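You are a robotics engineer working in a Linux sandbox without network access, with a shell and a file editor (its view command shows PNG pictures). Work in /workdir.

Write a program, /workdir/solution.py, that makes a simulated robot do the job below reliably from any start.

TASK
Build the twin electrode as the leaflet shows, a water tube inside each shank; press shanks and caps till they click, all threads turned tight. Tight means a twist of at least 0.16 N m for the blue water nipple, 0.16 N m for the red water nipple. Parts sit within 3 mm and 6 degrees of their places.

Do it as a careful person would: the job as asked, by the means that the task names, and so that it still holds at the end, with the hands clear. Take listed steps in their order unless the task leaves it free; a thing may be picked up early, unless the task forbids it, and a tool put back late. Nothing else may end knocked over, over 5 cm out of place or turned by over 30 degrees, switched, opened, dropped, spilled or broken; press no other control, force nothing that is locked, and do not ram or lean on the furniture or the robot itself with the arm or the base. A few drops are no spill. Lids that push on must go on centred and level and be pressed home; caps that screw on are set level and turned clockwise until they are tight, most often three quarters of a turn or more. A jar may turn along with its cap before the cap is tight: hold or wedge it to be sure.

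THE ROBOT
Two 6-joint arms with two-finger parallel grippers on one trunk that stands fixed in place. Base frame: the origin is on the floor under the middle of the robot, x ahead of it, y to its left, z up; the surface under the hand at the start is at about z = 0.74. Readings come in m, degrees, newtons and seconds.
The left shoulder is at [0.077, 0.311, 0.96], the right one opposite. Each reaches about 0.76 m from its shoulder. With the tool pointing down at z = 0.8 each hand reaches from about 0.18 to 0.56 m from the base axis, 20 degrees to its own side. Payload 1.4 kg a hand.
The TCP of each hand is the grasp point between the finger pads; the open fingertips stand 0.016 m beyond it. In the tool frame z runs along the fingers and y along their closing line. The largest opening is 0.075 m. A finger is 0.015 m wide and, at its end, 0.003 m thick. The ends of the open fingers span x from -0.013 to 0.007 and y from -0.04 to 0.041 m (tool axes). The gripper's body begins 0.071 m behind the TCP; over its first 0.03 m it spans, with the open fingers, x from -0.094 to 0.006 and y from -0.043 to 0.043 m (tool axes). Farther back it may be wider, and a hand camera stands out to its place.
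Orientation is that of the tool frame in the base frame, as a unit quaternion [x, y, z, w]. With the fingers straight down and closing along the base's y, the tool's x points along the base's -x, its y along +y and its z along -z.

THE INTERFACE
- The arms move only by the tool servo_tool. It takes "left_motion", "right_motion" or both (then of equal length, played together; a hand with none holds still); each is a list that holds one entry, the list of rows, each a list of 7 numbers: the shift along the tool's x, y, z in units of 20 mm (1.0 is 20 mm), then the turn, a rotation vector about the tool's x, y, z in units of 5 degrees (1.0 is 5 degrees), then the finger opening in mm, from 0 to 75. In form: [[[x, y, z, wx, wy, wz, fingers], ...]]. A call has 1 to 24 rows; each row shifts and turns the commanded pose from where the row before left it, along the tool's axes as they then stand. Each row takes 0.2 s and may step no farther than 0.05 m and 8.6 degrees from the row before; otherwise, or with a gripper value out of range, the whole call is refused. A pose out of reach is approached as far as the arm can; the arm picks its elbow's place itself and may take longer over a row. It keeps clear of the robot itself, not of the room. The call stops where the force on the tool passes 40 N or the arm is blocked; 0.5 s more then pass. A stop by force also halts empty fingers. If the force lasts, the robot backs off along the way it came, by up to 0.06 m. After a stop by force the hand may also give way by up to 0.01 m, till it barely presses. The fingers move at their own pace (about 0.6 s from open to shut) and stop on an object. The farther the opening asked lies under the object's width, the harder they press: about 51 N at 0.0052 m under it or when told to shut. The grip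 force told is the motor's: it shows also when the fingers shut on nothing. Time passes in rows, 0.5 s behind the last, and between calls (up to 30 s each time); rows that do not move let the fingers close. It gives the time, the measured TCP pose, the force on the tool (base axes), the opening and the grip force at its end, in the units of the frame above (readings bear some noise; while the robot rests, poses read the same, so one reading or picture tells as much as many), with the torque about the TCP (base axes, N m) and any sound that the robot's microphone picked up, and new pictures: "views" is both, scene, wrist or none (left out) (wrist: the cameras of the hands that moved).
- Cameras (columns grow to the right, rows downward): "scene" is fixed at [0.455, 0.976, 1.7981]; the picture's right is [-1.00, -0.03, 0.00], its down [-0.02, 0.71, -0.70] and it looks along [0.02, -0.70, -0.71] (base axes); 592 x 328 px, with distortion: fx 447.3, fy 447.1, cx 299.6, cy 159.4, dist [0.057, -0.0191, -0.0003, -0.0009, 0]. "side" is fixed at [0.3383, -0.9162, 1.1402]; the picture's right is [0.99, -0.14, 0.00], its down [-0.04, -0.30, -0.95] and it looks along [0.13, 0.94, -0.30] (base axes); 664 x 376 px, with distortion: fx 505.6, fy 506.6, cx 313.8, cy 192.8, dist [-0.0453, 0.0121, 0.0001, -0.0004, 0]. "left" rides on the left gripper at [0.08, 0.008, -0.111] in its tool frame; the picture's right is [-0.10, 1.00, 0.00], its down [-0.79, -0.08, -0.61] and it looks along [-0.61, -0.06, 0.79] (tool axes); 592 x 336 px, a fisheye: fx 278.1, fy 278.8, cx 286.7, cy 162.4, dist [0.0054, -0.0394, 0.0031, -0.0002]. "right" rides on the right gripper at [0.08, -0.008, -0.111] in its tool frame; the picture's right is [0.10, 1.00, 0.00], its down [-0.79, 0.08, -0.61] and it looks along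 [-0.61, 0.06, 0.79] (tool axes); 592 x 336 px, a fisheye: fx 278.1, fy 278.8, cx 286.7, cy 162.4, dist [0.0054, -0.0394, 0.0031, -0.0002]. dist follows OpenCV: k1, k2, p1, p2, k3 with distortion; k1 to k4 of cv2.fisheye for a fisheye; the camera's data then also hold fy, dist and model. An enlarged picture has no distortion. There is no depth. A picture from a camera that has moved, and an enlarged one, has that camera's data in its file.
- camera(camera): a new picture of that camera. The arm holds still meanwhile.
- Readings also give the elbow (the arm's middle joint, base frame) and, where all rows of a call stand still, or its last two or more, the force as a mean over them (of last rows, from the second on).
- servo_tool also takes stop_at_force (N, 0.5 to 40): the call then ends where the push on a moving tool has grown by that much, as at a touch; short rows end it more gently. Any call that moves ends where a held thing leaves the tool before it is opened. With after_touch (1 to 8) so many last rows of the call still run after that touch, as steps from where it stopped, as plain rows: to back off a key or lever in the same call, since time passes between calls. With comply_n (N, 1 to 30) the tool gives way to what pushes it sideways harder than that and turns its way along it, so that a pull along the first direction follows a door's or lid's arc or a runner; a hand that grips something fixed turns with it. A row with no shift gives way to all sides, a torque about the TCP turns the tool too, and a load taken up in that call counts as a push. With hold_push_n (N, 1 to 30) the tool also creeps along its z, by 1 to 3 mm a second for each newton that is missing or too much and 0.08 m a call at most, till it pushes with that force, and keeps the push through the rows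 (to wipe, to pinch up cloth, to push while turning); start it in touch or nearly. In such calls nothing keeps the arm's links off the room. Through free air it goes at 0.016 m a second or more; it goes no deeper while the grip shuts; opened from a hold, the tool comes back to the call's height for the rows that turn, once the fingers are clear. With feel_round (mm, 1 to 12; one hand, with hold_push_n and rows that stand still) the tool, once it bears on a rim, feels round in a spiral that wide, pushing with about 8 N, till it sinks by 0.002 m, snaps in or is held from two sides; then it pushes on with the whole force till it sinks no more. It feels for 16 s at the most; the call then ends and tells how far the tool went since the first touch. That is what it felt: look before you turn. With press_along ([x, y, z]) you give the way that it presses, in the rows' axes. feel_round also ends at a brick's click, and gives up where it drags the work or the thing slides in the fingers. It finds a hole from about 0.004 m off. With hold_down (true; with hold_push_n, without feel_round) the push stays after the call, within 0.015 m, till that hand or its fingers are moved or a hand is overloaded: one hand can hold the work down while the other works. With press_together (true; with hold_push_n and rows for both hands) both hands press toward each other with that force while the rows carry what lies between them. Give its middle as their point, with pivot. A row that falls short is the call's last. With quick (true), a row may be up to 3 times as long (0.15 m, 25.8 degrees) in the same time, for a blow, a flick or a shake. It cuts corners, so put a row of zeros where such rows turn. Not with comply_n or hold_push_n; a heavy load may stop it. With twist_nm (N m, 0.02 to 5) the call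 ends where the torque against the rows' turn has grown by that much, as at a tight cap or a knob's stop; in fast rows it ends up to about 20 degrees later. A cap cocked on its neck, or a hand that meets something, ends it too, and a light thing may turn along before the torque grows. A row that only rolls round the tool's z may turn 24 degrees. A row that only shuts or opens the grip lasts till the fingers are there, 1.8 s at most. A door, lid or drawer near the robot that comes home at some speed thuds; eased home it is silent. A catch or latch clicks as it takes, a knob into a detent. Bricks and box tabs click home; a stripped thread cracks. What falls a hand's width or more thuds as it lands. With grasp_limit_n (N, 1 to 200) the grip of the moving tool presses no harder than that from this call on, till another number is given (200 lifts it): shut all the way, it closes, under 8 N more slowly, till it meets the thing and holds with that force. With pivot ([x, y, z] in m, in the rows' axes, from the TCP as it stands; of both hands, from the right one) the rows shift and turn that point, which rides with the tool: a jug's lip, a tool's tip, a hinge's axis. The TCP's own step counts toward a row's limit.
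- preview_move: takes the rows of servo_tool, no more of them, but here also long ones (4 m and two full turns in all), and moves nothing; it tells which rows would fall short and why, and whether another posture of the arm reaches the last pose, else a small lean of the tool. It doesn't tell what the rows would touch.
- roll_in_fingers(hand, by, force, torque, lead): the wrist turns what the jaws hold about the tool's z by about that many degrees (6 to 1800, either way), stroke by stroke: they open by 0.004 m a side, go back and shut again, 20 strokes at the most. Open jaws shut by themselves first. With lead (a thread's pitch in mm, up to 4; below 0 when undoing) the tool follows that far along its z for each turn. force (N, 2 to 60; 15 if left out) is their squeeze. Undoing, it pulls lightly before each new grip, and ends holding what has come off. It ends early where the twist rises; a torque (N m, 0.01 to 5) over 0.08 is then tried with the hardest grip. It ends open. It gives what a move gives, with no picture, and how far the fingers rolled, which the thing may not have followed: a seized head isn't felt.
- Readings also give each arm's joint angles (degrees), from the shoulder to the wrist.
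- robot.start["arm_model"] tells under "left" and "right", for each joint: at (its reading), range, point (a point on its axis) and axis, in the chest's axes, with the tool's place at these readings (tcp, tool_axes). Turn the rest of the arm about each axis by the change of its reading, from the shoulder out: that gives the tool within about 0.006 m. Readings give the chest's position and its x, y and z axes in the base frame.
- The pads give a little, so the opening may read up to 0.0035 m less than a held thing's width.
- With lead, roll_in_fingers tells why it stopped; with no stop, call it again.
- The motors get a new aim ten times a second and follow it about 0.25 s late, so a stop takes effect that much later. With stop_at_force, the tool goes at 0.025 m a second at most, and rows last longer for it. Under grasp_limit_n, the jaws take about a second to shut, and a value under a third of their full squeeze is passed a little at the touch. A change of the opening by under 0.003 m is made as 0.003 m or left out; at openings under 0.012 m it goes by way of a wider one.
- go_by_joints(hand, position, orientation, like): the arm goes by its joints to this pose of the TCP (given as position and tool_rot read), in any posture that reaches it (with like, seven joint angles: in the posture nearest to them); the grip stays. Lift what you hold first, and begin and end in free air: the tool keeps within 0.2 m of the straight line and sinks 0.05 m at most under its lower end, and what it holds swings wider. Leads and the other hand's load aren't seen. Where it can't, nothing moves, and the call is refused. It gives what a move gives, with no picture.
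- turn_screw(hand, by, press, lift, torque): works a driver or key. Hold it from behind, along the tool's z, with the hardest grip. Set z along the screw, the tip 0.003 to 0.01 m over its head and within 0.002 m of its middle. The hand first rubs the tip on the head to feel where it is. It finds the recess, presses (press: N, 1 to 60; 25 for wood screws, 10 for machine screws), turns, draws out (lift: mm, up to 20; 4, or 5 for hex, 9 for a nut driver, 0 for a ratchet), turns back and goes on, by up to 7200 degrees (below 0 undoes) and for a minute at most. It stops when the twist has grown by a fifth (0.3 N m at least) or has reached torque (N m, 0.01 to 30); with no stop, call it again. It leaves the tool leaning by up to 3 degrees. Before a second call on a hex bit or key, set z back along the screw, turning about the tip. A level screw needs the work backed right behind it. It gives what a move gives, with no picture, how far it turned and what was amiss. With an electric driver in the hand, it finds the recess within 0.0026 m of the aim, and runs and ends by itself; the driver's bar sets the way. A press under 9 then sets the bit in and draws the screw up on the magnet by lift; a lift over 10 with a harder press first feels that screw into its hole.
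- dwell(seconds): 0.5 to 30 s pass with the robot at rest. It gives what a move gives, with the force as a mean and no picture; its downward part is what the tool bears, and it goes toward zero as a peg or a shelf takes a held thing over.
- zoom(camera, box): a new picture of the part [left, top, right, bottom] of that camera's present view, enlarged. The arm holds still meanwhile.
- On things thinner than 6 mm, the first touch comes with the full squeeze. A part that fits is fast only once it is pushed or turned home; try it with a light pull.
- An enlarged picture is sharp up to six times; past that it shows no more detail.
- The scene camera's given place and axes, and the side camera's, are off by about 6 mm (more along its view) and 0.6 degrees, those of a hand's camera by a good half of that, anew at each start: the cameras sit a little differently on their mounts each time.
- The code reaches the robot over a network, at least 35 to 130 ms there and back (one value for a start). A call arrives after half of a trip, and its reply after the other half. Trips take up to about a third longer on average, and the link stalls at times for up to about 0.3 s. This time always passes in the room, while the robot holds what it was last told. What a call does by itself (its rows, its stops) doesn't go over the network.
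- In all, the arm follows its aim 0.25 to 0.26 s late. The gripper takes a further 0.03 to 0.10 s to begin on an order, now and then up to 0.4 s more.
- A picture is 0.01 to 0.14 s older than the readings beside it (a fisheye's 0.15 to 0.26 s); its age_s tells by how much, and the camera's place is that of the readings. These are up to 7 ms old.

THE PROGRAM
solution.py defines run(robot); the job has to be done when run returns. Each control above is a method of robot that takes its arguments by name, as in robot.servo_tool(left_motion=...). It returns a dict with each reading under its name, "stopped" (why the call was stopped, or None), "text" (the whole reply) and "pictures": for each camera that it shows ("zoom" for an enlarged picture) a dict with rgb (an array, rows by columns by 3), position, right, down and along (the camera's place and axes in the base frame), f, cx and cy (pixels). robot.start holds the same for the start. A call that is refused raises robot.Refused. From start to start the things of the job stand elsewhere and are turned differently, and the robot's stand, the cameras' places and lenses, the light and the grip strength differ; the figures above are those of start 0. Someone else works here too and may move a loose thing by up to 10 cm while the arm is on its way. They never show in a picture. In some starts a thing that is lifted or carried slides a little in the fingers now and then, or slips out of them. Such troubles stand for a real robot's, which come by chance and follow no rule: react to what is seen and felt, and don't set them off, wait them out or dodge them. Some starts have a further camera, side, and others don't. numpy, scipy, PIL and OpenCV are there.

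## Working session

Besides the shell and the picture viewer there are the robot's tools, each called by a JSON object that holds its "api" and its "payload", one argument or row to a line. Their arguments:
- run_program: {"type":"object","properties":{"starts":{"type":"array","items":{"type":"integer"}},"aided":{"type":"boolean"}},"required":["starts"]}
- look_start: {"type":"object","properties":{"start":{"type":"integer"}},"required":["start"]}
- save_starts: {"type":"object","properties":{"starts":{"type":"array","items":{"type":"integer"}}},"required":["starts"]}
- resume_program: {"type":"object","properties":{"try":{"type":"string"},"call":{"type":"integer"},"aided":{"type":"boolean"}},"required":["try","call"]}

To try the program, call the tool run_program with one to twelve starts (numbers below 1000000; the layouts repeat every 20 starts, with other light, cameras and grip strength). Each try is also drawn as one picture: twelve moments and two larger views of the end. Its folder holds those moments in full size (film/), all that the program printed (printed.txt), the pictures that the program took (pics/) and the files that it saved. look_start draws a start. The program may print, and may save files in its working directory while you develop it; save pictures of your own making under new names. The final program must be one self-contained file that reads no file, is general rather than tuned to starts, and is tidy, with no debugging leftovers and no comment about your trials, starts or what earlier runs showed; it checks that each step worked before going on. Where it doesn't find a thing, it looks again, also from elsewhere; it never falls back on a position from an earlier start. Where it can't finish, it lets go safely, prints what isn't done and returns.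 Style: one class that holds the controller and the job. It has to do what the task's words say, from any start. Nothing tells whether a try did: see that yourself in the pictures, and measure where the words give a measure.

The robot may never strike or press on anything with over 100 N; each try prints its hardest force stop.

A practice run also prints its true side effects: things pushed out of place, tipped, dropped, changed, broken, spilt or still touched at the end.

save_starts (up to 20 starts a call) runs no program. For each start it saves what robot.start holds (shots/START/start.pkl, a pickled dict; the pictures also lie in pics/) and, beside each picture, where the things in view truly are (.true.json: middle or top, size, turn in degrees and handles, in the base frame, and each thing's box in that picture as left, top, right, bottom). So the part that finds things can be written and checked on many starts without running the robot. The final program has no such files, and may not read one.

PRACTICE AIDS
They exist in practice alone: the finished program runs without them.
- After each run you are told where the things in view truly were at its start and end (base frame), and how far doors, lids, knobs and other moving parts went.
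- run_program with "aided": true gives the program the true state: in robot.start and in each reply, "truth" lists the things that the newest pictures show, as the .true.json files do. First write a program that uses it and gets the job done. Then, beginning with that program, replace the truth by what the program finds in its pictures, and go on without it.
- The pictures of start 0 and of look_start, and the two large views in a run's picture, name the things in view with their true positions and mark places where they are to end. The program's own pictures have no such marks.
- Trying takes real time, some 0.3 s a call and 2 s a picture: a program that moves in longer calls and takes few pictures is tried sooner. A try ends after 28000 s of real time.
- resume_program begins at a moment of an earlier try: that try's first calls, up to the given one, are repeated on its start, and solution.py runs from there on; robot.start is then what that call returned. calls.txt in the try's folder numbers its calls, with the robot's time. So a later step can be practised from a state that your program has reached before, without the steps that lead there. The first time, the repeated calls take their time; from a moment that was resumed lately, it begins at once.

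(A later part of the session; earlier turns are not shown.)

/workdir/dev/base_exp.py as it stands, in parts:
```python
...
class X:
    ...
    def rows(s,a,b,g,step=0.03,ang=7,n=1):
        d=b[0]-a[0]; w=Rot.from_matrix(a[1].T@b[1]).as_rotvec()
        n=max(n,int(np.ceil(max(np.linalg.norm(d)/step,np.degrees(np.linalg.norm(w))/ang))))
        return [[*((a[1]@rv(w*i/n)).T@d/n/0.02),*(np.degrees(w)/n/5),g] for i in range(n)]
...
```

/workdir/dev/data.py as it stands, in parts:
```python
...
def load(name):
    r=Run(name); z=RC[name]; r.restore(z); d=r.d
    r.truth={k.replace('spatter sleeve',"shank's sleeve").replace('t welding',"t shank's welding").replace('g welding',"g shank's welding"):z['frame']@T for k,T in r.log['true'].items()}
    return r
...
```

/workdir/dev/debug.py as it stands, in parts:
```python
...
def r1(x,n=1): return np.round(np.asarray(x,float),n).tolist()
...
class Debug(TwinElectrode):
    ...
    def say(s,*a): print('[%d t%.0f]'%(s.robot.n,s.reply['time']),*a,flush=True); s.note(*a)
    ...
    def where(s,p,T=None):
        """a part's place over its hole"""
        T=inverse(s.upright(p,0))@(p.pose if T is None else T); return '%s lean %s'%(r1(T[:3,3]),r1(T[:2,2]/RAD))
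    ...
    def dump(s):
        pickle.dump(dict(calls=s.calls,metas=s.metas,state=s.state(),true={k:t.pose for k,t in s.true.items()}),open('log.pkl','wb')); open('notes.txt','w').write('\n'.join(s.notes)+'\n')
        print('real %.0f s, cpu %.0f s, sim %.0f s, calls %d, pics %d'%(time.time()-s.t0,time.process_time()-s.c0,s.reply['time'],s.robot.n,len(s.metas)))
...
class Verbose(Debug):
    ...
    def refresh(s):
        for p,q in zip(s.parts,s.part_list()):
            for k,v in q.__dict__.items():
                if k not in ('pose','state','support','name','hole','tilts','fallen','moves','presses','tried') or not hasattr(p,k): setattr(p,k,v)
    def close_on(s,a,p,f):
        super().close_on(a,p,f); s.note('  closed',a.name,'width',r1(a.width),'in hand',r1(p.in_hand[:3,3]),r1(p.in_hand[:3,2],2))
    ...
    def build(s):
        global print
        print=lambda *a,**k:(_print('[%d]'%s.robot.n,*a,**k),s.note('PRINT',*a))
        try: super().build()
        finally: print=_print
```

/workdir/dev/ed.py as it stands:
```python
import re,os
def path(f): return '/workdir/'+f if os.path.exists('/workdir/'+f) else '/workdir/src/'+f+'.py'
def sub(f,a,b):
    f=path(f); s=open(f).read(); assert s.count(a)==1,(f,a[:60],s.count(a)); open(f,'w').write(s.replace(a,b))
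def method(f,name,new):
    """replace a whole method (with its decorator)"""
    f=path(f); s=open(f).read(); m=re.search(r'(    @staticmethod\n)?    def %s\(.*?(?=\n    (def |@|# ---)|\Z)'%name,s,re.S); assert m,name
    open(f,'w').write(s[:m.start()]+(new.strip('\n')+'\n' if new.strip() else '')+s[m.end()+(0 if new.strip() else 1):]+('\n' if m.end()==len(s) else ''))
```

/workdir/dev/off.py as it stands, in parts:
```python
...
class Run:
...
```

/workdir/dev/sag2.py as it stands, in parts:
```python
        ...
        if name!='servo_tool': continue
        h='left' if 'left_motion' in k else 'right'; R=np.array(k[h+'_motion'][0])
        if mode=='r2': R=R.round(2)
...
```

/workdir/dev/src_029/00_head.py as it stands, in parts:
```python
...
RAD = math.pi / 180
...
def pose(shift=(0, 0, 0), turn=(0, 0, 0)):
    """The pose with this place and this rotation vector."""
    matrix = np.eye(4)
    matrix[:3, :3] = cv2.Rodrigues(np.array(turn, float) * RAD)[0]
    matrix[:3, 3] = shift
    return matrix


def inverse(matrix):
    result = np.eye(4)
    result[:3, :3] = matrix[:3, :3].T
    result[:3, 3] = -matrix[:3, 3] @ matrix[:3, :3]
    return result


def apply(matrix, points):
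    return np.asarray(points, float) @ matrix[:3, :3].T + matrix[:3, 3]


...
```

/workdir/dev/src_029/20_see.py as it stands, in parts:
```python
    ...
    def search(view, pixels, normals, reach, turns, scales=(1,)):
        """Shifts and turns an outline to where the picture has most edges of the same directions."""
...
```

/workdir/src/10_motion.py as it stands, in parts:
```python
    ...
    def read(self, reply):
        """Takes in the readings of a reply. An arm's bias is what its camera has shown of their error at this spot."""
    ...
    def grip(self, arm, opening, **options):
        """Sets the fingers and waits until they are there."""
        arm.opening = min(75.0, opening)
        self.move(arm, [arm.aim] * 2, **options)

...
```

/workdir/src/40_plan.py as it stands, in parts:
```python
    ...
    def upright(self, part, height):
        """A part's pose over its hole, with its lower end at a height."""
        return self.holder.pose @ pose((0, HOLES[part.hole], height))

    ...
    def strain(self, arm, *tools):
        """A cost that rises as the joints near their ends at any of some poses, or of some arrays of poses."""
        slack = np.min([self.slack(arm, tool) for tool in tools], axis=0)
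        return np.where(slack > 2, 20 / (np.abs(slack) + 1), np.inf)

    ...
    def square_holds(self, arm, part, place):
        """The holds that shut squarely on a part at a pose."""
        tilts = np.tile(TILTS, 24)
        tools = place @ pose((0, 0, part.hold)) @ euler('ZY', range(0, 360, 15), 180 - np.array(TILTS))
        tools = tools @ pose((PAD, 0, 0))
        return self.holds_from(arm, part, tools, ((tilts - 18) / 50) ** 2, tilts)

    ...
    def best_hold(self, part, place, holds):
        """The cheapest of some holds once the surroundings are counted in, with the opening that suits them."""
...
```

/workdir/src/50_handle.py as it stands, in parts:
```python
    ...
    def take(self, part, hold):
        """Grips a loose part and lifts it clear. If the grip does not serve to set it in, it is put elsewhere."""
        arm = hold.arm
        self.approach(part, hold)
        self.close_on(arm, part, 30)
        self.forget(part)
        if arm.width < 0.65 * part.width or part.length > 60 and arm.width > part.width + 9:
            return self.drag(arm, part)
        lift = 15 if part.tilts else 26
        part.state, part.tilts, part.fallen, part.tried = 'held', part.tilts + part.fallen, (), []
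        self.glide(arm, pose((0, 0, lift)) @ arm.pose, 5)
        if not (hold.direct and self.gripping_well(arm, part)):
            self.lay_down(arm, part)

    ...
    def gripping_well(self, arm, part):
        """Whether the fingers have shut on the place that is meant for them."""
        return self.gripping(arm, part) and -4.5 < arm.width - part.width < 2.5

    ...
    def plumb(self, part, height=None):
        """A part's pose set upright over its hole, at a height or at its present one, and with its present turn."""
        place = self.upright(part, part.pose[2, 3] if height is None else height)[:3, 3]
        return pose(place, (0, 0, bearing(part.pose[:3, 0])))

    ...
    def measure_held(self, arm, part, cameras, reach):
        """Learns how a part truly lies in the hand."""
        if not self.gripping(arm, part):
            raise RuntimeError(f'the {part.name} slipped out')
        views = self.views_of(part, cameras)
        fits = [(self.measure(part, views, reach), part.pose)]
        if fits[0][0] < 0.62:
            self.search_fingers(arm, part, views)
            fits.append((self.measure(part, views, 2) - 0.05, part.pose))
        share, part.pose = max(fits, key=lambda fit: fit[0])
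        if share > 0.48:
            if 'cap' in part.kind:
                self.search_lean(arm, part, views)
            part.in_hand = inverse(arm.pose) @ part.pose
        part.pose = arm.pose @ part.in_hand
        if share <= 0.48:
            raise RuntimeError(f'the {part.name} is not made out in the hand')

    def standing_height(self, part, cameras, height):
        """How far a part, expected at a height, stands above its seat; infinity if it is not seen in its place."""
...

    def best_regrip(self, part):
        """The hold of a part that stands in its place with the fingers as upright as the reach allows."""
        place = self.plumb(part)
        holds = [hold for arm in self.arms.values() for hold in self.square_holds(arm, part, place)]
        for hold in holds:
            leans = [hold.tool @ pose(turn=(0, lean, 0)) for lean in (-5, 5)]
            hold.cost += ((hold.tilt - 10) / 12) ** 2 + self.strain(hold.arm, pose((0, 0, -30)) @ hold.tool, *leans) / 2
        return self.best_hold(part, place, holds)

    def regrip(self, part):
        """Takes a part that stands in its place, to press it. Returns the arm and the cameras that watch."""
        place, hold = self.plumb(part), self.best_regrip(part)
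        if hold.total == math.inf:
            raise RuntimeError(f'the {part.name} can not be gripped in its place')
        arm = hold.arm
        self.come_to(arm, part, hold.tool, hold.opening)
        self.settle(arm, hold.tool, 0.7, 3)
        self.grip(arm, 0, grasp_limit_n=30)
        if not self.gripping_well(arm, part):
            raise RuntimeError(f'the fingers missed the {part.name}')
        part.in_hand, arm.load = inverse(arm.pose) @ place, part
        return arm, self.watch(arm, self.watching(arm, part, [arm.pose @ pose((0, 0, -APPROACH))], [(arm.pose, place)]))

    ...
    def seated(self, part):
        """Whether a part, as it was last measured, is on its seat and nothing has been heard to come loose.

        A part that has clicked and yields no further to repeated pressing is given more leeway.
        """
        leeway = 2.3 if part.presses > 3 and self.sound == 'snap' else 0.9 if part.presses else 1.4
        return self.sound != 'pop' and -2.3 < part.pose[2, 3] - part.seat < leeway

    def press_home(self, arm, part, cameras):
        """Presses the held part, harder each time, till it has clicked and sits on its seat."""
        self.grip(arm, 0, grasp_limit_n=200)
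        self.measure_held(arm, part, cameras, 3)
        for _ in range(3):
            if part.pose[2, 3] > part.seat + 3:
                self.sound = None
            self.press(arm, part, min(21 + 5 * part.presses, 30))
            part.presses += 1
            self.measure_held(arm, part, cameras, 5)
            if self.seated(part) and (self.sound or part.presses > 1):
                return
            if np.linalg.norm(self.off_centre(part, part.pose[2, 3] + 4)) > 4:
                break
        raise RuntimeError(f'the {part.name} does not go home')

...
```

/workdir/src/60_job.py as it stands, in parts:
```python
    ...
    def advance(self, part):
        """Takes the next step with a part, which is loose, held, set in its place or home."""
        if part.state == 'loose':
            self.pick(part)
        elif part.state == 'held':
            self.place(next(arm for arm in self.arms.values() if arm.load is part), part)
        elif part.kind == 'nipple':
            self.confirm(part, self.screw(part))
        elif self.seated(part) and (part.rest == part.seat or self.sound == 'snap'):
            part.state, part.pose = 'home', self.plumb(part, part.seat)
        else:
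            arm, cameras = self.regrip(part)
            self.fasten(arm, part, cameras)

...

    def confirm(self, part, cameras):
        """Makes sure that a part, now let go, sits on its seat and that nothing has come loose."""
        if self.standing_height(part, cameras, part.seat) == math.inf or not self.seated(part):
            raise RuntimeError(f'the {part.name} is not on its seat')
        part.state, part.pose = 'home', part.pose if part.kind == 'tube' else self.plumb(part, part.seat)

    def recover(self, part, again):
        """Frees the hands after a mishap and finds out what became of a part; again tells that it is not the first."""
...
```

View /workdir/dev/t.png

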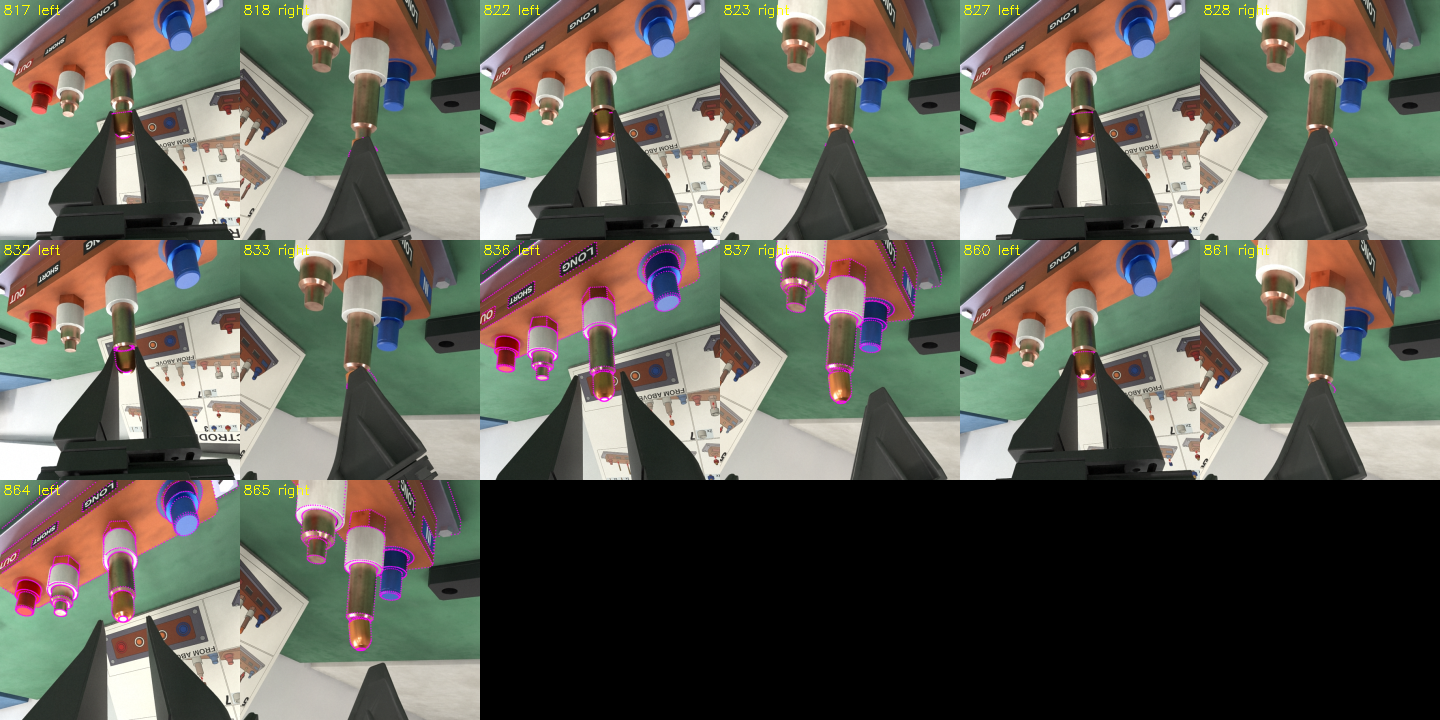

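```bash
cd /workdir/dev; export OMP_NUM_THREADS=1; cat off.py | head -60; cat > t9.py <<'EOF'
from off import *
import glob,re
for f in sorted(glob.glob('/workdir/runs/03[0-3]_start*/notes.txt')):
    run=f.split('/')[3]; L=open(f).read().split('\n'); z=pickle.load(open(f.replace('notes.txt','log.pkl'),'rb')); M={m['n']:m for m in z['metas']}; C={c[0]:c for c in z['calls']}
    part=None; out=[]
    for k,l in enumerate(L):
        if 'STEP' in l: part=l[l.index('STEP')+5:].rsplit(' ',1)[0]
        if '  press' in l and 'welding' in part:
            n=int(l[1:].split()[0]); ms=[x for x in L[k:k+4] if '  m ' in x]
            if not ms: continue
            n2=int(ms[0][1:].split()[0]); m=M[n2]; 
            hand=0 if 'left_motion' in C[n][2] else 1
            w,T=m['hands'][hand]; seat=126 if 'long' in part else 102
            low=apply(T,[(x,0,16) for x in (-6,5.7)])[:,2].min()-seat
            zz=re.search(r'-> \[([^\]]*)\]',ms[0]).group(1).split(',')[2]; tr=re.search(r'true \[([^\]]*)\] tilt (\S+)',ms[0])
            out.append('%s %s F%s t%.0f low %.1f z%.1f/%s'%(part[0],'LR'[hand],l.split()[3],math.acos(-T[2,2])/RAD,low,float(zz)-seat,'%.0f,%s'%(float(tr.group(1).split(',')[2])-seat,tr.group(2)) if tr else ''))
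    print(run[:3],run[9:],' | '.join(out))
EOF
python3 t9.py
```

```text
"""offline access to a run: rebuilds the controller and its views"""
import sys,pickle,glob,types,time,numpy as np,cv2,os
sys.path.insert(0,'/workdir/dev'); import build
S=types.ModuleType('S'); exec(compile(build.text()+'\n'+open('/workdir/dev/debug.py').read(),'S','exec'),S.__dict__)
globals().update({k:v for k,v in S.__dict__.items() if not k.startswith('__')})
def fake(st):
    r=types.SimpleNamespace(start=pickle.load(open(f'/workdir/shots/{st%20}/start.pkl','rb')),Refused=Exception); return S.Debug(r)
class Run:
    def __init__(s,name):
        s.dir=f'/workdir/runs/{name}/'; s.log=pickle.load(open(s.dir+'log.pkl','rb')); s.metas=s.log['metas']; s.st=int(name.split('start')[1]); s.d=fake(s.st); s.restore(s.log['state'])
        s.files=sorted(glob.glob(s.dir+'pics/*_zoom.png'),key=lambda f:int(os.path.basename(f).split('_')[0]))[-len(s.metas):]
    def restore(s,z):
        d=s.d; d.holder.pose=z['holder']
        for h,a in d.arms.items(): a.offsets=z['offsets'][h]
        for n,c in d.cameras.items():
            if n in z['errors']: c.error=z['errors'][n]; c.mount=z['mounts'][n]
    def view(s,i,recal=False):
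        m=s.metas[i]; d=s.d; rgb=cv2.imread(s.files[i])[:,:,::-1].copy()
        lab=cv2.cvtColor(rgb.astype(np.float32)/255,cv2.COLOR_RGB2Lab)*np.float32([.8,1,1])
        v=Record(camera=m['camera'],rgb=rgb,lab=cv2.GaussianBlur(lab,(0,0),.8),f=m['f'],centre=m['centre'],angles=m['angles'],pose=m['pose'],balls=m['balls'],hands=[Record(shape=d.hand_shape(w),pose=p) for w,p in m['hands']],n=m['n'],meta=m)
        if recal:
            a=d.arms.get(v.camera); tool=d.tool_at(a,v.angles+a.offsets) if a else None; v.pose=d.camera_pose(v.camera,tool)
            if a: v.hands[HANDS.index(v.camera)].pose=tool
        return v
def dots(im,px,col,r=.8):
    for u in px:
        if np.abs(u).max()<1e4: cv2.circle(im,(int(u[0]*16),int(u[1]*16)),int(r*16),col,-1,cv2.LINE_AA,4)
def overlay(d,v,things,cols=((0,255,255),(255,0,255),(255,255,0)),im=None):
    im=v.rgb[:,:,::-1].copy() if im is None else im
    for k,t in enumerate(things): dots(im,d.edges(v,t)[1],cols[min(k,len(cols)-1)])
    return im
def sheet(ims,cols,out='/workdir/dev/t.png',sc=1,labels=None):
    ims=[cv2.resize(i,None,fx=sc,fy=sc,interpolation=cv2.INTER_AREA) if sc!=1 else i for i in ims]
    H=max(i.shape[0] for i in ims); W=max(i.shape[1] for i in ims); o=np.zeros((H*((len(ims)+cols-1)//cols),W*cols,3),np.uint8)
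    for k,i in enumerate(ims):
        i=np.ascontiguousarray(i)
        if labels: cv2.putText(i,str(labels[k]),(3,14),0,.45,(0,255,255),1)
        o[k//cols*H:k//cols*H+i.shape[0],k%cols*W:k%cols*W+i.shape[1]]=i
    cv2.imwrite(out,o)
031 120 l L F21 t27 low 0.2 z0.3/1,1 | s R F21 t26 low 0.2 z0.2/1,0
031 131 l L F21 t28 low 3.2 z0.2/0,2 | s L F21 t38 low -0.1 z0.0/2,4 | s L F26 t37 low -0.5 z-0.1/2,4
031 132 l L F21 t25 low 1.3 z0.1/0,1
031 133 l R F21 t26 low 3.0 z-0.1/0,1 | s R F21 t16 low 1.4 z0.0/0,1
031 135 l L F21 t26 low 3.5 z0.0/0,1 | s L F21 t27 low -0.3 z1.3/1,1
031 137 l L F21 t16 low 4.3 z0.1/0,1 | s L F21 t16 low 3.8 z0.1/0,2
031 144 l L F21 t18 low 2.6 z0.0/0,0 | s L F21 t27 low 1.1 z-0.1/0,1
031 153 l R F21 t26 low 2.3 z0.0/0,1 | s R F21 t18 low 1.9 z0.0/0,1
032 161 l L F21 t17 low 0.5 z0.1/0,1 | s L F21 t26 low -0.2 z-0.2/0,1
032 162 l L F21 t8 low 3.7 z0.0/0,1 | s L F21 t8 low 3.5 z-0.1/0,1
032 165 l R F21 t28 low 1.7 z-0.2/0,0 | s R F21 t21 low 1.5 z0.1/0,1
032 167 l L F21 t16 low 2.3 z-0.2/0,0 | s L F21 t25 low 1.3 z0.0/0,1
032 169 l L F21 t24 low 0.4 z0.1/0,1 | s L F21 t26 low 3.5 z-0.4/0,1
032 172 l L F21 t24 low 2.4 z0.0/0,1 | s L F21 t24 low 1.1 z1.7/2,1 | s L F26 t25 low 1.7 z0.2/0,2
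032 173 l R F21 t25 low 0.4 z-0.1/0,0 | s R F21 t17 low 1.6 z-0.2/0,0
032 174 l L F21 t24 low 0.9 z0.2/0,2 | s R F21 t34 low 0.2 z0.0/0,1
032 176 l L F21 t25 low 2.9 z-0.1/0,1 | s R F21 t26 low 1.2 z0.2/0,1
032 177 l L F21 t17 low 4.5 z0.2/0,0 | s L F21 t16 low 3.0 z0.0/0,1
032 178 l L F21 t25 low 0.7 z0.0/0,1 | s R F21 t25 low 4.3 z0.2/0,2
032 193 l R F21 t24 low 0.7 z0.1/0,2 | s R F21 t18 low 4.5 z0.3/0,2
033 180 l L F21 t25 low 0.4 z0.1/0,0 | s R F21 t27 low 0.7 z0.0/0,1
033 181 
033 183 l L F21 t17 low 3.6 z0.1/0,1 | s L F21 t18 low 3.1 z0.1/0,1
033 184 l L F21 t19 low 0.8 z0.3/0,0 | s L F21 t25 low 3.0 z0.3/0,2
033 186 l L F21 t25 low 0.3 z1.6/2,1 | l L F26 t24 low -0.2 z1.4/2,1 | l L F30 t21 low -0.2 z1.4/1,3 | l L F30 t28 low -0.4 z1.3/1,1 | s R F21 t24 low 1.9 z0.0/0,1
033 188 l L F21 t40 low 5.8 z0.4/0,4 | s L F21 t16 low 4.9 z0.0/0,1
033 190 l L F21 t25 low 1.9 z0.3/0,1 | s L F21 t26 low 2.1 z-0.1/0,1
033 191 l L F21 t26 low -0.0 z0.0/0,1 | s L F21 t34 low 0.2 z0.1/0,0
033 194 l L F21 t25 low 0.6 z1.9/1,1 | l L F26 t24 low -0.5 z1.9/1,1 | l L F30 t38 low 0.3 z0.4/2,13 | l L F30 t25 low 0.5 z0.0/1,11 | s R F21 t25 low 3.5 z0.2/0,2
033 195 l L F21 t26 low -0.4 z0.0/0,0 | s L F21 t25 low 5.1 z0.1/0,1
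033 199 l L F21 t16 low 2.6 z0.2/0,1 | s L F21 t18 low 1.9 z-0.2/0,1
033 213 l R F21 t22 low 0.5 z-0.1/0,1 | s R F21 t18 low 3.6 z0.2/0,1
```

```bash
cd /workdir/dev; export OMP_NUM_THREADS=1; cat > t9.py <<'EOF'
from off import *
r=Run(sys.argv[1]); d=r.d; lo,hi=int(sys.argv[2]),int(sys.argv[3]); h=sys.argv[4]; a=d.arms[h]
for n,name,k,rep in r.log['calls']:
    if lo<=n<=hi and name!='zoom':
        d.read(rep); rows=np.array(k[h+'_motion'][0]) if h+'_motion' in k else np.zeros((0,7))
        print(n,len(rows),r1(rows[:,:3].sum(0)*20),r1(rows[:,3:6].sum(0)*5),'tip',r1(apply(inverse(d.holder.pose)@a.pose,(0,0,16))),'ang',r1(a.angles),'w',r1(a.width),'F',r1(a.force,0),r1(a.moment,2),rep['stopped'])
EOF
python3 t9.py 033_start194 812 860 left; python3 t9.py 033_start186 926 975 left
```

```text
812 8 [-0.5, -0.5, -0.4] [-0.0, -0.0, 0.0] tip [1.5, 33.4, 136.9] ang [-27.5, 43.7, 65.5, 45.0, -2.5, -5.1] w 34.3 F [1.0, -0.0, 0.0] [-0.03, -0.03, 0.01] None
813 2 [0.0, 0.0, 0.0] [0.0, 0.0, 0.0] tip [1.2, 33.1, 137.3] ang [-27.5, 43.8, 65.2, 45.3, -2.4, -5.1] w 15.7 F [-3.0, 2.0, -0.0] [-0.03, 0.01, 0.02] None
814 0 [0.0, 0.0, 0.0] [0.0, 0.0, 0.0] tip [1.3, 33.1, 137.3] ang [-27.5, 43.7, 65.4, 45.1, -2.5, -5.1] w 15.7 F [-2.0, 0.0, 0.0] [-0.07, -0.02, -0.02] None
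815 0 [0.0, 0.0, 0.0] [0.0, 0.0, 0.0] tip [1.3, 33.0, 137.3] ang [-27.5, 43.7, 65.4, 45.1, -2.5, -5.1] w 15.7 F [-2.0, 1.0, 1.0] [-0.03, 0.01, 0.02] None
816 2 [0.0, 0.0, 0.0] [0.0, 0.0, 0.0] tip [1.5, 33.4, 137.4] ang [-27.4, 43.7, 65.5, 45.1, -2.3, -5.1] w 15.4 F [-0.0, 0.0, 1.0] [0.0, -0.03, -0.02] None
819 8 [0.0, -0.4, 0.1] [-0.0, 0.8, 0.0] tip [1.3, 33.3, 136.9] ang [-27.5, 44.3, 64.4, 46.1, -2.6, -5.1] w 15.4 F [-2.0, 2.0, 0.0] [-0.04, -0.02, 0.01] None
820 16 [92.7, 5.6, 68.2] [-1.5, 18.4, 0.6] tip [-0.3, 34.8, 123.2] ang [-27.4, 45.8, 64.4, 46.0, -2.4, -5.1] w 15.4 F [-0.0, -0.0, 20.0] [0.06, 0.05, 0.03] None
821 11 [-83.5, -4.4, -58.0] [1.4, -17.1, -0.6] tip [1.8, 33.8, 130.0] ang [-27.4, 45.4, 63.7, 46.3, -2.5, -5.0] w 15.4 F [4.0, -2.0, 1.0] [0.01, -0.02, -0.03] None
824 9 [-4.9, -0.5, -5.3] [0.2, -1.1, -0.0] tip [1.7, 33.8, 130.0] ang [-27.4, 45.1, 64.4, 45.7, -2.5, -5.0] w 15.4 F [-1.0, -1.0, 0.0] [0.02, -0.02, 0.04] None
825 16 [114.4, 7.0, 83.6] [-1.9, 22.7, 0.8] tip [-2.6, 35.8, 119.1] ang [-27.4, 46.1, 64.8, 46.1, -2.2, -5.0] w 15.4 F [-1.0, 0.0, 25.0] [0.04, 0.06, 0.01] None
826 13 [-102.4, -6.3, -78.3] [1.9, -21.0, -0.7] tip [1.6, 34.4, 128.7] ang [-27.4, 45.5, 63.9, 46.2, -2.4, -5.0] w 15.4 F [-7.0, 4.0, 0.0] [-0.01, -0.07, -0.02] None
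829 11 [-6.7, 0.4, -9.5] [0.2, -14.6, 0.4] tip [2.0, 34.2, 130.9] ang [-27.7, 33.1, 89.3, 19.8, -3.3, -4.5] w 15.4 F [-0.0, -0.0, 1.0] [0.17, 0.13, 0.06] None
830 16 [186.0, 9.7, 68.9] [-2.2, 33.5, 1.7] tip [1.5, 33.8, 129.6] ang [-28.0, 33.0, 89.9, 19.1, -3.9, -4.6] w 15.4 F [-2.0, 1.0, 4.0] [0.23, 0.15, 0.08] stopped in row 16 (left hand): the arm was blocked; the commanded pose is now the measured one
831 1 [-0.8, -1.1, -0.8] [-0.1, 0.1, 0.2] tip [1.0, 33.4, 129.7] ang [-28.0, 33.1, 89.8, 19.3, -3.9, -4.6] w 15.4 F [-2.0, 1.0, 2.0] [0.2, 0.1, 0.02] None
834 2 [0.0, 0.0, 0.0] [0.0, 0.0, 0.0] tip [1.4, 33.5, 129.9] ang [-28.1, 33.0, 90.0, 18.9, -4.1, -4.5] w 26.2 F [0.0, 1.0, -0.0] [-0.01, 0.0, 0.03] None
835 6 [-2.8, -1.0, -40.2] [-0.1, -0.1, 0.2] tip [-24.8, 43.8, 144.0] ang [-28.5, 28.2, 92.6, 24.1, -3.8, -5.0] w 26.2 F [3.0, -1.0, -0.0] [-0.01, 0.03, -0.01] None
838 8 [0.0, -0.0, -0.0] [0.0, -0.0, 0.0] tip [-27.6, 45.1, 144.1] ang [-28.6, 27.7, 93.3, 24.1, -4.0, -5.0] w 26.2 F [-1.0, 0.0, -1.0] [-0.02, -0.01, 0.01] None
839 0 [0.0, 0.0, 0.0] [0.0, 0.0, 0.0] tip [-27.6, 45.0, 144.3] ang [-28.6, 27.7, 93.2, 24.1, -4.0, -5.0] w 26.2 F [-1.0, -0.0, -2.0] [0.0, 0.01, -0.01] None
840 4 [-37.4, -5.5, -36.7] [3.0, 5.1, 3.9] tip [-24.7, 37.2, 199.5] ang [-28.4, 31.2, 73.3, 45.1, -1.0, -1.3] w 26.2 F [-4.0, 2.0, -1.0] [-0.01, -0.06, 0.0] None
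841 2 [0.0, 0.0, 0.0] [0.0, 0.0, 0.0] tip [-24.4, 36.9, 199.7] ang [-28.4, 31.4, 72.9, 45.3, -0.8, -1.0] w 74.5 F [-2.0, 1.0, -1.0] [0.04, -0.01, 0.04] None
843 1 [10.5, 7.5, 29.5] [-2.4, 4.0, -4.3] tip [-14.8, 37.6, 169.8] ang [-28.0, 37.6, 68.7, 46.9, -2.3, -4.7] w 34.7 F [0.0, -0.0, -0.0] [-0.02, 0.01, 0.01] None
844 2 [0.0, 0.0, 0.0] [0.0, 0.0, 0.0] tip [-14.8, 37.6, 169.7] ang [-28.0, 37.6, 68.7, 46.9, -2.3, -4.7] w 34.7 F [-2.0, 1.0, -0.0] [0.02, 0.0, -0.01] None
846 12 [0.7, 2.6, 25.7] [-0.0, -0.0, 0.0] tip [-2.3, 36.2, 149.3] ang [-27.4, 41.4, 66.9, 45.3, -2.1, -4.6] w 34.7 F [-1.0, 1.0, 0.0] [-0.02, -0.02, -0.04] None
847 8 [2.7, 0.1, 2.6] [-0.1, 0.4, 0.0] tip [-3.9, 36.7, 141.5] ang [-27.3, 41.7, 67.9, 44.5, -1.8, -4.7] w 34.7 F [1.0, 0.0, 0.0] [-0.02, 0.04, 0.01] None
848 8 [-0.9, 0.2, -1.5] [-0.2, -0.0, 0.1] tip [-2.7, 37.3, 144.4] ang [-27.4, 41.8, 67.2, 45.1, -2.3, -4.5] w 34.7 F [0.0, 1.0, -0.0] [-0.03, -0.01, -0.01] None
849 4 [0.9, 0.2, 14.0] [-0.0, -0.0, 0.0] tip [1.4, 35.2, 132.8] ang [-27.3, 43.4, 67.0, 43.7, -2.3, -4.3] w 34.7 F [-2.0, 1.0, -1.0] [0.05, 0.04, 0.01] None
850 8 [0.1, -0.0, -0.0] [0.0, -0.0, 0.0] tip [1.5, 34.7, 130.5] ang [-27.3, 43.8, 66.8, 43.7, -2.1, -4.4] w 34.7 F [-0.0, 0.0, -1.0] [-0.01, 0.01, 0.0] None
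851 2 [0.0, 0.0, 0.0] [0.0, 0.0, 0.0] tip [2.2, 33.6, 131.3] ang [-27.3, 43.8, 66.7, 43.5, -1.9, -4.4] w 15.4 F [-1.0, 1.0, 0.0] [-0.06, -0.04, -0.02] None
852 0 [0.0, 0.0, 0.0] [0.0, 0.0, 0.0] tip [2.3, 33.7, 131.4] ang [-27.3, 43.8, 66.7, 43.5, -1.9, -4.4] w 15.4 F [2.0, -1.0, 0.0] [0.06, 0.01, 0.0] None
853 0 [0.0, 0.0, 0.0] [0.0, 0.0, 0.0] tip [2.2, 33.5, 131.4] ang [-27.3, 43.8, 66.7, 43.5, -1.9, -4.4] w 15.4 F [-1.0, 0.0, -0.0] [-0.01, 0.02, -0.01] None
854 2 [0.0, 0.0, 0.0] [0.0, 0.0, 0.0] tip [2.2, 33.6, 131.3] ang [-27.3, 43.8, 66.7, 43.5, -1.9, -4.4] w 15.0 F [-1.0, 1.0, 1.0] [-0.02, 0.01, 0.02] None
857 8 [-0.2, -0.7, 0.5] [0.1, 0.6, 0.2] tip [2.0, 33.0, 131.8] ang [-27.4, 44.8, 64.6, 45.5, -1.9, -4.4] w 15.0 F [2.0, -0.0, -0.0] [0.01, 0.07, -0.02] None
858 16 [132.8, 7.8, 95.3] [-2.0, 26.5, 0.8] tip [-3.0, 36.1, 113.9] ang [-27.3, 46.2, 65.7, 45.1, -1.8, -4.4] w 15.0 F [-0.0, -1.0, 27.0] [0.07, 0.06, -0.01] None
859 15 [-117.0, -7.3, -85.1] [2.0, -24.2, -0.7] tip [2.6, 33.8, 129.9] ang [-27.4, 45.1, 64.4, 45.6, -2.1, -4.1] w 15.0 F [6.0, -3.0, 6.0] [0.14, 0.21, 0.02] None
926 8 [-0.9, -0.9, -1.7] [0.1, -0.2, 0.0] tip [0.9, 32.9, 136.8] ang [-31.8, 47.1, 59.6, 47.3, 0.6, 1.0] w 34.2 F [2.0, -0.0, 0.0] [-0.01, 0.0, 0.01] None
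927 2 [0.0, 0.0, 0.0] [0.0, 0.0, 0.0] tip [0.9, 33.4, 137.1] ang [-31.8, 47.1, 59.7, 47.3, 0.5, 0.7] w 15.4 F [1.0, -1.0, 1.0] [0.04, -0.03, 0.0] None
928 0 [0.0, 0.0, 0.0] [0.0, 0.0, 0.0] tip [0.9, 33.4, 137.1] ang [-31.8, 47.1, 59.7, 47.3, 0.5, 0.7] w 15.4 F [0.0, 0.0, 0.0] [-0.03, -0.03, 0.01] None
929 0 [0.0, 0.0, 0.0] [0.0, 0.0, 0.0] tip [0.9, 33.4, 137.1] ang [-31.8, 47.1, 59.7, 47.3, 0.5, 0.7] w 15.4 F [0.0, -1.0, 0.0] [-0.02, -0.05, 0.02] None
930 2 [0.0, 0.0, 0.0] [0.0, 0.0, 0.0] tip [0.8, 33.3, 137.1] ang [-31.8, 47.0, 59.7, 47.3, 0.5, 0.7] w 15.1 F [3.0, -1.0, -0.0] [0.0, -0.01, -0.03] None
933 8 [0.3, -0.0, 0.1] [-0.2, 0.5, -0.2] tip [0.2, 33.5, 139.3] ang [-31.8, 47.2, 58.9, 48.2, 0.5, 0.7] w 15.1 F [1.0, -0.0, 0.0] [0.02, 0.01, -0.04] None
934 8 [-0.5, -0.0, 0.2] [-0.1, 0.1, 0.1] tip [0.8, 33.7, 140.2] ang [-31.8, 47.3, 58.5, 48.5, 0.5, 0.7] w 15.1 F [-2.0, 1.0, 0.0] [0.03, 0.0, 0.01] None
935 16 [87.7, 7.9, 72.3] [-1.7, 18.7, 0.0] tip [-0.8, 36.8, 125.9] ang [-31.7, 49.1, 58.1, 48.9, 0.1, 0.9] w 15.1 F [1.0, -2.0, 18.0] [-0.03, -0.18, 0.04] None
936 11 [-79.0, -4.8, -65.4] [1.2, -17.1, -0.0] tip [1.8, 35.0, 130.3] ang [-31.6, 49.0, 57.3, 49.1, 0.4, 0.8] w 15.1 F [7.0, -3.0, 2.0] [0.1, 0.06, 0.07] None
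939 8 [-4.5, -0.7, -2.7] [0.3, -0.8, -0.1] tip [1.5, 34.2, 130.4] ang [-31.7, 49.0, 57.3, 49.0, 0.5, 0.8] w 15.1 F [3.0, -3.0, 1.0] [0.04, 0.04, -0.03] None
940 16 [105.3, 9.7, 89.6] [-2.1, 22.7, 0.1] tip [-3.9, 36.4, 120.5] ang [-31.9, 50.2, 57.0, 50.3, 0.1, 0.9] w 15.1 F [-4.0, 2.0, 24.0] [-0.1, -0.23, -0.06] None
941 13 [-92.8, -9.7, -85.6] [1.7, -20.6, 0.2] tip [0.5, 33.1, 130.0] ang [-31.9, 49.8, 55.8, 50.4, 0.4, 0.8] w 15.1 F [6.0, -3.0, 4.0] [0.01, 0.08, -0.01] None
944 9 [-8.5, -1.4, -6.9] [0.1, 0.8, -0.1] tip [0.7, 33.3, 130.4] ang [-31.8, 53.8, 47.9, 56.9, 0.4, 0.7] w 15.1 F [1.0, -1.0, 0.0] [-0.03, 0.01, 0.0] None
945 16 [105.7, 9.6, 107.5] [-2.2, 24.4, 0.1] tip [0.9, 34.0, 129.3] ang [-31.8, 53.6, 48.4, 56.4, 0.2, 0.7] w 15.1 F [0.0, 0.0, 4.0] [0.06, 0.0, 0.05] stopped in row 16 (left hand): the arm was blocked (hand on something outside); the commanded pose is now the measured one
946 1 [-0.6, -0.5, -1.6] [-0.0, 0.0, -0.1] tip [0.6, 33.7, 129.3] ang [-31.9, 53.8, 48.2, 56.7, 0.2, 0.8] w 15.1 F [-2.0, 1.0, 2.0] [0.0, -0.02, -0.02] None
949 1 [0.1, -0.4, -0.0] [0.0, 0.1, 0.1] tip [0.6, 33.5, 129.8] ang [-31.9, 53.8, 48.0, 56.8, 0.2, 0.7] w 15.1 F [2.0, -0.0, 2.0] [0.03, -0.02, 0.01] None
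950 2 [0.0, 0.0, 0.0] [0.0, 0.0, 0.0] tip [-2.3, 35.4, 122.9] ang [-31.9, 54.5, 48.0, 57.3, 0.2, 0.7] w 26.1 F [-1.0, 1.0, -0.0] [0.0, -0.01, -0.06] None
951 5 [5.1, 0.6, -35.3] [-0.1, 1.2, -0.0] tip [-18.0, 44.1, 146.4] ang [-31.9, 51.9, 47.2, 63.0, 0.2, 0.8] w 26.1 F [3.0, -3.0, 0.0] [0.02, 0.03, -0.03] None
952 8 [0.1, -0.0, -0.0] [0.0, -0.0, 0.0] tip [-18.5, 45.3, 149.0] ang [-31.9, 51.7, 46.9, 63.5, -0.0, 0.8] w 26.1 F [-4.0, 2.0, -1.0] [0.0, -0.01, -0.02] None
953 0 [0.0, 0.0, 0.0] [0.0, 0.0, 0.0] tip [-18.5, 45.1, 149.1] ang [-31.9, 51.7, 46.8, 63.6, -0.1, 0.7] w 26.1 F [-2.0, 2.0, -1.0] [-0.01, -0.03, -0.02] None
954 4 [-20.5, -12.4, -31.7] [1.2, -12.1, -0.7] tip [-13.6, 29.9, 186.8] ang [-33.1, 38.8, 63.7, 47.6, -0.4, -0.9] w 26.1 F [-1.0, 1.0, -1.0] [-0.03, 0.02, -0.04] None
955 2 [0.0, 0.0, 0.0] [0.0, 0.0, 0.0] tip [-13.8, 29.7, 186.4] ang [-33.1, 38.6, 64.3, 47.1, -0.4, -0.9] w 75.0 F [-0.0, 0.0, -1.0] [0.01, -0.01, -0.01] None
957 1 [13.6, 10.7, 15.2] [0.0, 4.0, 0.8] tip [-13.4, 41.2, 170.6] ang [-31.9, 41.0, 62.7, 49.5, 0.3, 0.8] w 34.3 F [0.0, -0.0, -0.0] [0.01, 0.0, 0.02] None
958 2 [0.0, 0.0, 0.0] [0.0, 0.0, 0.0] tip [-13.4, 41.2, 170.6] ang [-31.9, 41.0, 62.7, 49.5, 0.3, 0.8] w 34.3 F [-1.0, 0.0, 0.0] [0.01, -0.03, 0.02] None
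960 12 [-1.7, 2.2, 25.5] [0.0, 0.0, -0.0] tip [-2.6, 36.8, 147.9] ang [-31.6, 44.8, 61.3, 47.3, 0.9, 1.1] w 34.3 F [0.0, -0.0, -0.0] [0.03, 0.03, 0.0] None
961 8 [1.4, 0.4, 1.8] [-0.2, 0.4, 0.0] tip [-5.5, 38.0, 140.1] ang [-31.8, 45.2, 62.1, 47.1, 0.3, 0.9] w 34.3 F [-0.0, -0.0, -1.0] [-0.05, -0.01, 0.0] None
962 8 [-2.8, 0.4, -2.3] [0.1, -0.3, 0.1] tip [-2.0, 37.4, 147.6] ang [-31.6, 45.2, 60.6, 47.9, 0.4, 1.2] w 34.3 F [0.0, -1.0, 0.0] [0.02, 0.02, 0.0] None
963 4 [1.3, -0.1, 15.6] [0.1, 0.2, -0.0] tip [2.2, 34.6, 134.5] ang [-31.7, 47.0, 60.4, 46.4, 0.4, 1.1] w 34.3 F [0.0, 1.0, 1.0] [0.05, 0.03, 0.0] None
964 8 [0.1, -0.0, -0.0] [0.0, -0.0, 0.0] tip [2.4, 34.9, 131.2] ang [-31.6, 47.6, 60.0, 46.6, 0.5, 1.3] w 34.3 F [-1.0, -0.0, 0.0] [-0.01, 0.0, 0.02] None
965 2 [0.0, 0.0, 0.0] [0.0, 0.0, 0.0] tip [2.1, 33.9, 130.6] ang [-31.6, 47.7, 59.9, 46.6, 0.7, 1.2] w 15.4 F [-2.0, 1.0, -0.0] [-0.01, 0.01, 0.04] None
966 0 [0.0, 0.0, 0.0] [0.0, 0.0, 0.0] tip [2.1, 33.9, 130.6] ang [-31.6, 47.7, 59.9, 46.6, 0.7, 1.2] w 15.4 F [-2.0, 0.0, 0.0] [-0.02, -0.06, 0.01] None
967 0 [0.0, 0.0, 0.0] [0.0, 0.0, 0.0] tip [2.1, 33.9, 130.6] ang [-31.6, 47.7, 59.9, 46.6, 0.7, 1.2] w 15.4 F [-2.0, 1.0, -0.0] [-0.05, -0.08, 0.0] None
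968 2 [0.0, 0.0, 0.0] [0.0, 0.0, 0.0] tip [2.2, 34.0, 130.6] ang [-31.6, 47.7, 59.9, 46.6, 0.7, 1.1] w 15.1 F [-2.0, 1.0, 1.0] [0.0, -0.02, 0.0] None
971 8 [0.7, -0.4, 1.7] [0.2, -1.8, 0.0] tip [2.2, 33.8, 130.7] ang [-31.6, 45.4, 64.5, 42.4, 0.9, 1.2] w 15.1 F [-2.0, 1.0, 0.0] [0.02, 0.0, -0.03] None
972 16 [135.2, 11.8, 98.0] [-2.5, 28.1, 0.0] tip [2.4, 33.8, 129.8] ang [-31.7, 45.6, 64.4, 42.4, 0.6, 1.1] w 15.1 F [-1.0, -0.0, 3.0] [0.03, -0.06, 0.04] stopped in row 16 (left hand): the arm was blocked (hand on something outside); the commanded pose is now the measured one
973 1 [0.0, 0.0, 0.0] [0.0, 0.0, 0.0] tip [2.3, 33.8, 129.8] ang [-31.7, 45.6, 64.4, 42.4, 0.6, 1.1] w 15.1 F [-2.0, 0.0, 4.0] [-0.03, -0.05, 0.02] None
```

```bash
cd /workdir/dev; cat > t9.py <<'EOF'
import glob,re,numpy as np,collections
R=collections.defaultdict(list)
for f in sorted(glob.glob('/workdir/runs/03[0-3]_start*/notes.txt')):
    run=f.split('/')[3]; L=open(f).read().split('\n'); part=None; last=None
    for l in L+['STEP end loose']:
        if 'STEP' in l:
            p=l[l.index('STEP')+5:].rsplit(' ',1)[0]
            if p!=part and part and last:
                m=re.search(r'-> \[([^\]]*)\] lean \[([^\]]*)\]',last); tr=re.search(r'tilt (\S+)',last)
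                lean=np.hypot(*map(float,m.group(2).split(',')))
                R[part.split(' ',1)[1]].append((round(lean,1),float(tr.group(1)) if tr else -1,run[4:]))
            part=p
        if '  m ' in l: last=l
for k,v in R.items(): print(k,len(v),[(float(a),b,c[5:]) for a,b,c in sorted(v)[::-1][:9]], 'true max',sorted([x[1] for x in v])[-4:])
EOF
python3 t9.py; sed -n '/def loosen/,/def best_fit/p' ../src/20_see.py
```

```text
water nipple 64 [(1.1, 0.0, '165'), (0.8, 0.0, '213'), (0.8, 0.0, '173'), (0.7, 0.0, '190'), (0.7, 0.0, '131'), (0.6, 0.0, '181'), (0.5, 0.0, '186'), (0.5, 0.0, '180'), (0.5, 0.0, '162')] true max [0.0, 0.0, 0.0, 0.0]
dust cap 64 [(1.7, 2.0, '144'), (1.4, 1.0, '195'), (1.4, 1.0, '190'), (1.2, 1.0, '177'), (1.1, 1.0, '199'), (1.1, 1.0, '173'), (1.0, 1.0, '186'), (0.9, 1.0, '191'), (0.9, 1.0, '172')] true max [1.0, 1.0, 1.0, 2.0]
water tube 64 [(1.1, 0.0, '165'), (0.4, 0.0, '213'), (0.4, 0.0, '190'), (0.3, 0.0, '199'), (0.3, 0.0, '194'), (0.3, 0.0, '186'), (0.3, 0.0, '178'), (0.3, 0.0, '172'), (0.3, 0.0, '169')] true max [0.0, 0.0, 0.0, 0.0]
shank 63 [(0.6, 0.0, '178'), (0.4, 0.0, '180'), (0.4, 0.0, '174'), (0.4, 0.0, '165'), (0.4, 0.0, '137'), (0.4, 0.0, '132'), (0.3, 0.0, '194'), (0.3, 0.0, '194'), (0.3, 0.0, '191')] true max [0.0, 0.0, 0.0, 0.0]
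shank's sleeve 62 [(1.4, 0.0, '184'), (1.2, 0.0, '190'), (1.2, 0.0, '184'), (1.1, 0.0, '173'), (1.1, 0.0, '165'), (1.0, 0.0, '213'), (1.0, 0.0, '190'), (0.9, 0.0, '191'), (0.9, 0.0, '186')] true max [0.0, 0.0, 0.0, 0.0]
shank's welding cap 62 [(6.4, 11.0, '194'), (3.3, 4.0, '131'), (3.1, 4.0, '188'), (2.6, 1.0, '188'), (2.5, 2.0, '172'), (2.4, 2.0, '193'), (2.2, 2.0, '174'), (2.2, 2.0, '137'), (2.2, 1.0, '176')] true max [2.0, 4.0, 4.0, 11.0]
    def loosen(item, shift, turn):
        """Lets a view or a thing move from its present pose, by about so much along and about its own axes."""
        item.guess, item.moved = item.pose, np.zeros(6)
        item.spread = np.r_[np.ones(3) * shift, np.ones(3) * turn]
        return item

    def snap(self, loose, views, thing, reach, turns, scales=(1,)):
        """Brings a thing's outline roughly onto its picture in each view; reach is in mm."""
        links = []
        for view in views:
            points, pixels, normals = self.edges(view, thing)
            if len(points) >= 8:
                every = slice(None, None, 1 + len(points) // 200)
                points, pixels, normals = points[every], pixels[every], normals[every]
                span = reach * view.f / np.linalg.norm(apply(thing.pose, points.mean(0)) - view.pose[:3, 3])
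                found = self.search(view, pixels, normals, min(span, 140), turns, scales)
                links += [(view, thing, points, np.tile(axis, (len(points), 1)), found, 8, 40) for axis in np.eye(2)]
        self.adjust(loose, links)

    def refine(self, loose, views, things, reaches=(10, 6, 4, 3, 2)):
        """Fits the things' edges to the pictures. Returns, by view and thing, the share of edge points that fit."""
        shares = np.zeros((len(views), len(things)))
        for reach in reaches:
            links = []
            for at in np.ndindex(shares.shape):
                view, thing = views[at[0]], things[at[1]]
                points, pixels, normals = self.edges(view, thing)
                if len(points):
                    slop = 0.3 * view.f / np.linalg.norm(apply(thing.pose, points.mean(0)) - view.pose[:3, 3])
                    targets, weights = self.match(view, pixels, normals, reach + slop)
                    links.append((view, thing, points, normals, targets, weights, (reach + slop) / 2 + 0.3))
                    fits = np.abs(((targets - pixels) * normals).sum(1)) < 0.8 + slop
                    shares[at] = weights[fits].sum() / max(len(points), 12)
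            self.adjust(loose, links)
        return shares

    def best_fit(self, loose, views, things, reach):
```

```bash
cd /workdir/dev; cat > e.py <<'EOF'
from ed import *
sub('50_handle',"""            if 'cap' in part.kind:
                self.search_lean""","""            if 'cap' in part.kind and part.pose[2, 3] > part.seat + 3:
                self.search_lean""")
method('50_handle','best_regrip','''    def best_regrip(self, part):
        """The hold of a part that stands in its place with the fingers as upright as the reach allows.

        They grip rather high, so that they may slide a little and still not land on what lies under the part.
        """
        place = self.plumb(part)
        holds = [hold for arm in self.arms.values() for hold in self.square_holds(arm, part, pose((0, 0, 2.5)) @ place)]
        for hold in holds:
            leans = [hold.tool @ pose(turn=(0, lean, 0)) for lean in (-5, 5)]
            hold.cost += ((hold.tilt - 10) / 12) ** 2 + self.strain(hold.arm, pose((0, 0, -30)) @ hold.tool, *leans) / 2
        return self.best_hold(part, place, holds)
''')
sub('50_handle',"""        self.grip(arm, 0, grasp_limit_n=30)
        if not self.gripping_well(arm, part):
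            raise RuntimeError(f'the fingers missed the {part.name}')
        part.in_hand, arm.load = inverse(arm.pose) @ place, part
""","""        self.close_on(arm, part, 30)
        if not self.gripping_well(arm, part):
            raise RuntimeError(f'the fingers missed the {part.name}')
""")
sub('50_handle',"""    def press_home(self""",'''    @staticmethod
    def erect(part):
        return part.pose[2, 2] > math.cos(3.6 * RAD)

    def press_home(self''')
sub('60_job',"elif self.seated(part) and (part.rest","elif self.seated(part) and self.erect(part) and (part.rest")
method('60_job','confirm','''    def confirm(self, part, cameras):
        """Makes sure that a part, now let go, sits on its seat. If it leans, it is left to be set upright."""
        if self.standing_height(part, cameras, part.seat) == math.inf or self.erect(part) and not self.seated(part):
            raise RuntimeError(f'the {part.name} is not on its seat')
        if self.erect(part):
            part.state, part.pose = 'home', part.pose if part.kind == 'tube' else self.plumb(part, part.seat)
''')
EOF
python3 e.py; cd ..; python3 dev/build.py run; cat dev/build.py; ls dev/*.py; cat dev/run.py 2>/dev/null; awk 'length>120' src/*.py
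```

```text
2266 lines
"""python3 dev/build.py [tail]  -> solution.py (with a dev tail) or the final text"""
import sys,glob
def text(tail=None):
    s=''.join(open(f).read() for f in sorted(glob.glob('/workdir/src/*.py')))
    if tail: s+='\n\n'+open('/workdir/dev/debug.py').read()+'\n\n'+open(f'/workdir/dev/tail_{tail}.py').read()
    return s
if __name__=='__main__':
    s=text(sys.argv[1] if len(sys.argv)>1 else None); compile(s,'solution.py','exec'); open('/workdir/solution.py','w').write(s); print(len(s.splitlines()),'lines')
dev/base_exp.py
dev/build.py
dev/cal1.py
dev/cal2.py
dev/cal3.py
dev/cal3f.py
dev/calls.py
dev/col.py
dev/common.py
dev/crop.py
dev/data.py
dev/debug.py
dev/det.py
dev/drift.py
dev/e.py
dev/ed.py
dev/epi.py
dev/epi2.py
dev/fing.py
dev/fric.py
dev/fric2.py
dev/gauge.py
dev/gauge2.py
dev/hand.py
dev/hgeo.py
dev/hgeo2.py
dev/hgeo3.py
dev/hm.py
dev/hm2.py
dev/holder0.py
dev/idn.py
dev/kin0.py
dev/lay.py
dev/lay2.py
dev/ll.py
dev/m.py
dev/mc.py
dev/off.py
dev/pgeo.py
dev/plot.py
dev/push.py
dev/pv.py
dev/recal.py
dev/sag.py
dev/sag2.py
dev/sag3.py
dev/sgeo.py
dev/sheet.py
dev/show.py
dev/show2.py
dev/sol_029.py
dev/sv.py
dev/sv2.py
dev/sv3.py
dev/t1.py
dev/t3.py
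dev/t4.py
dev/t5.py
dev/t6.py
dev/t7.py
dev/t8.py
dev/t9.py
dev/tail_data.py
dev/tail_fine.py
dev/tail_run.py
dev/tail_x.py
dev/tile.py
dev/top.py
dev/tr.py
dev/tw.py
dev/vis1.py
dev/yaw.py
dev/yaw2.py
```

```bash
cd /workdir/dev; cat tail_run.py; echo ----; cat tail_x.py
```

```text
class Test(Verbose):
    def main(s):
        if SAVED: s.resume()
        else: s.build()
    def resume(s):
        s.refresh(); s.survey=lambda:None; s.build()
----
class Test(Verbose):
    def main(s):
        s.survey()
        for p in [s.parts[k] for k in (6,7,10,11)]:
            if p.pose is None: s.say('none',p.name); continue
            c=apply(p.pose,p.shape.centre); r=min(np.linalg.norm((c-q)[:2]) for q in SHOULDERS.values())
            if r>690 or s.plan(p).total==math.inf:
                for k in range(7):
                    try: s.advance(p)
                    except RuntimeError as e: s.say('ERR',e); s.recover(p,False)
                    s.say(p.name,p.state,p.moves,r1(s.true[p.name].c,0))
                    if p.state=='held' or p.moves: break
        s.withdraw()
```

```bash
cd /workdir/dev; cat > tail_y.py <<'EOF'
class Test(Verbose):
    def main(s):
        if SAVED: s.resume()
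        else: s.build()
    def resume(s):
        s.refresh(); s.survey=lambda:None; p=s.parts[10]; p.state='set'; s.sound='snap'
        s.confirm(p,['left','right']); s.say('after confirm',p.state,s.where(p))
        s.parts=s.parts[:11]; s.build()
SAVED=('033_start194',865)
EOF
cd ..; python3 dev/build.py y
```

```text
2269 lines
```

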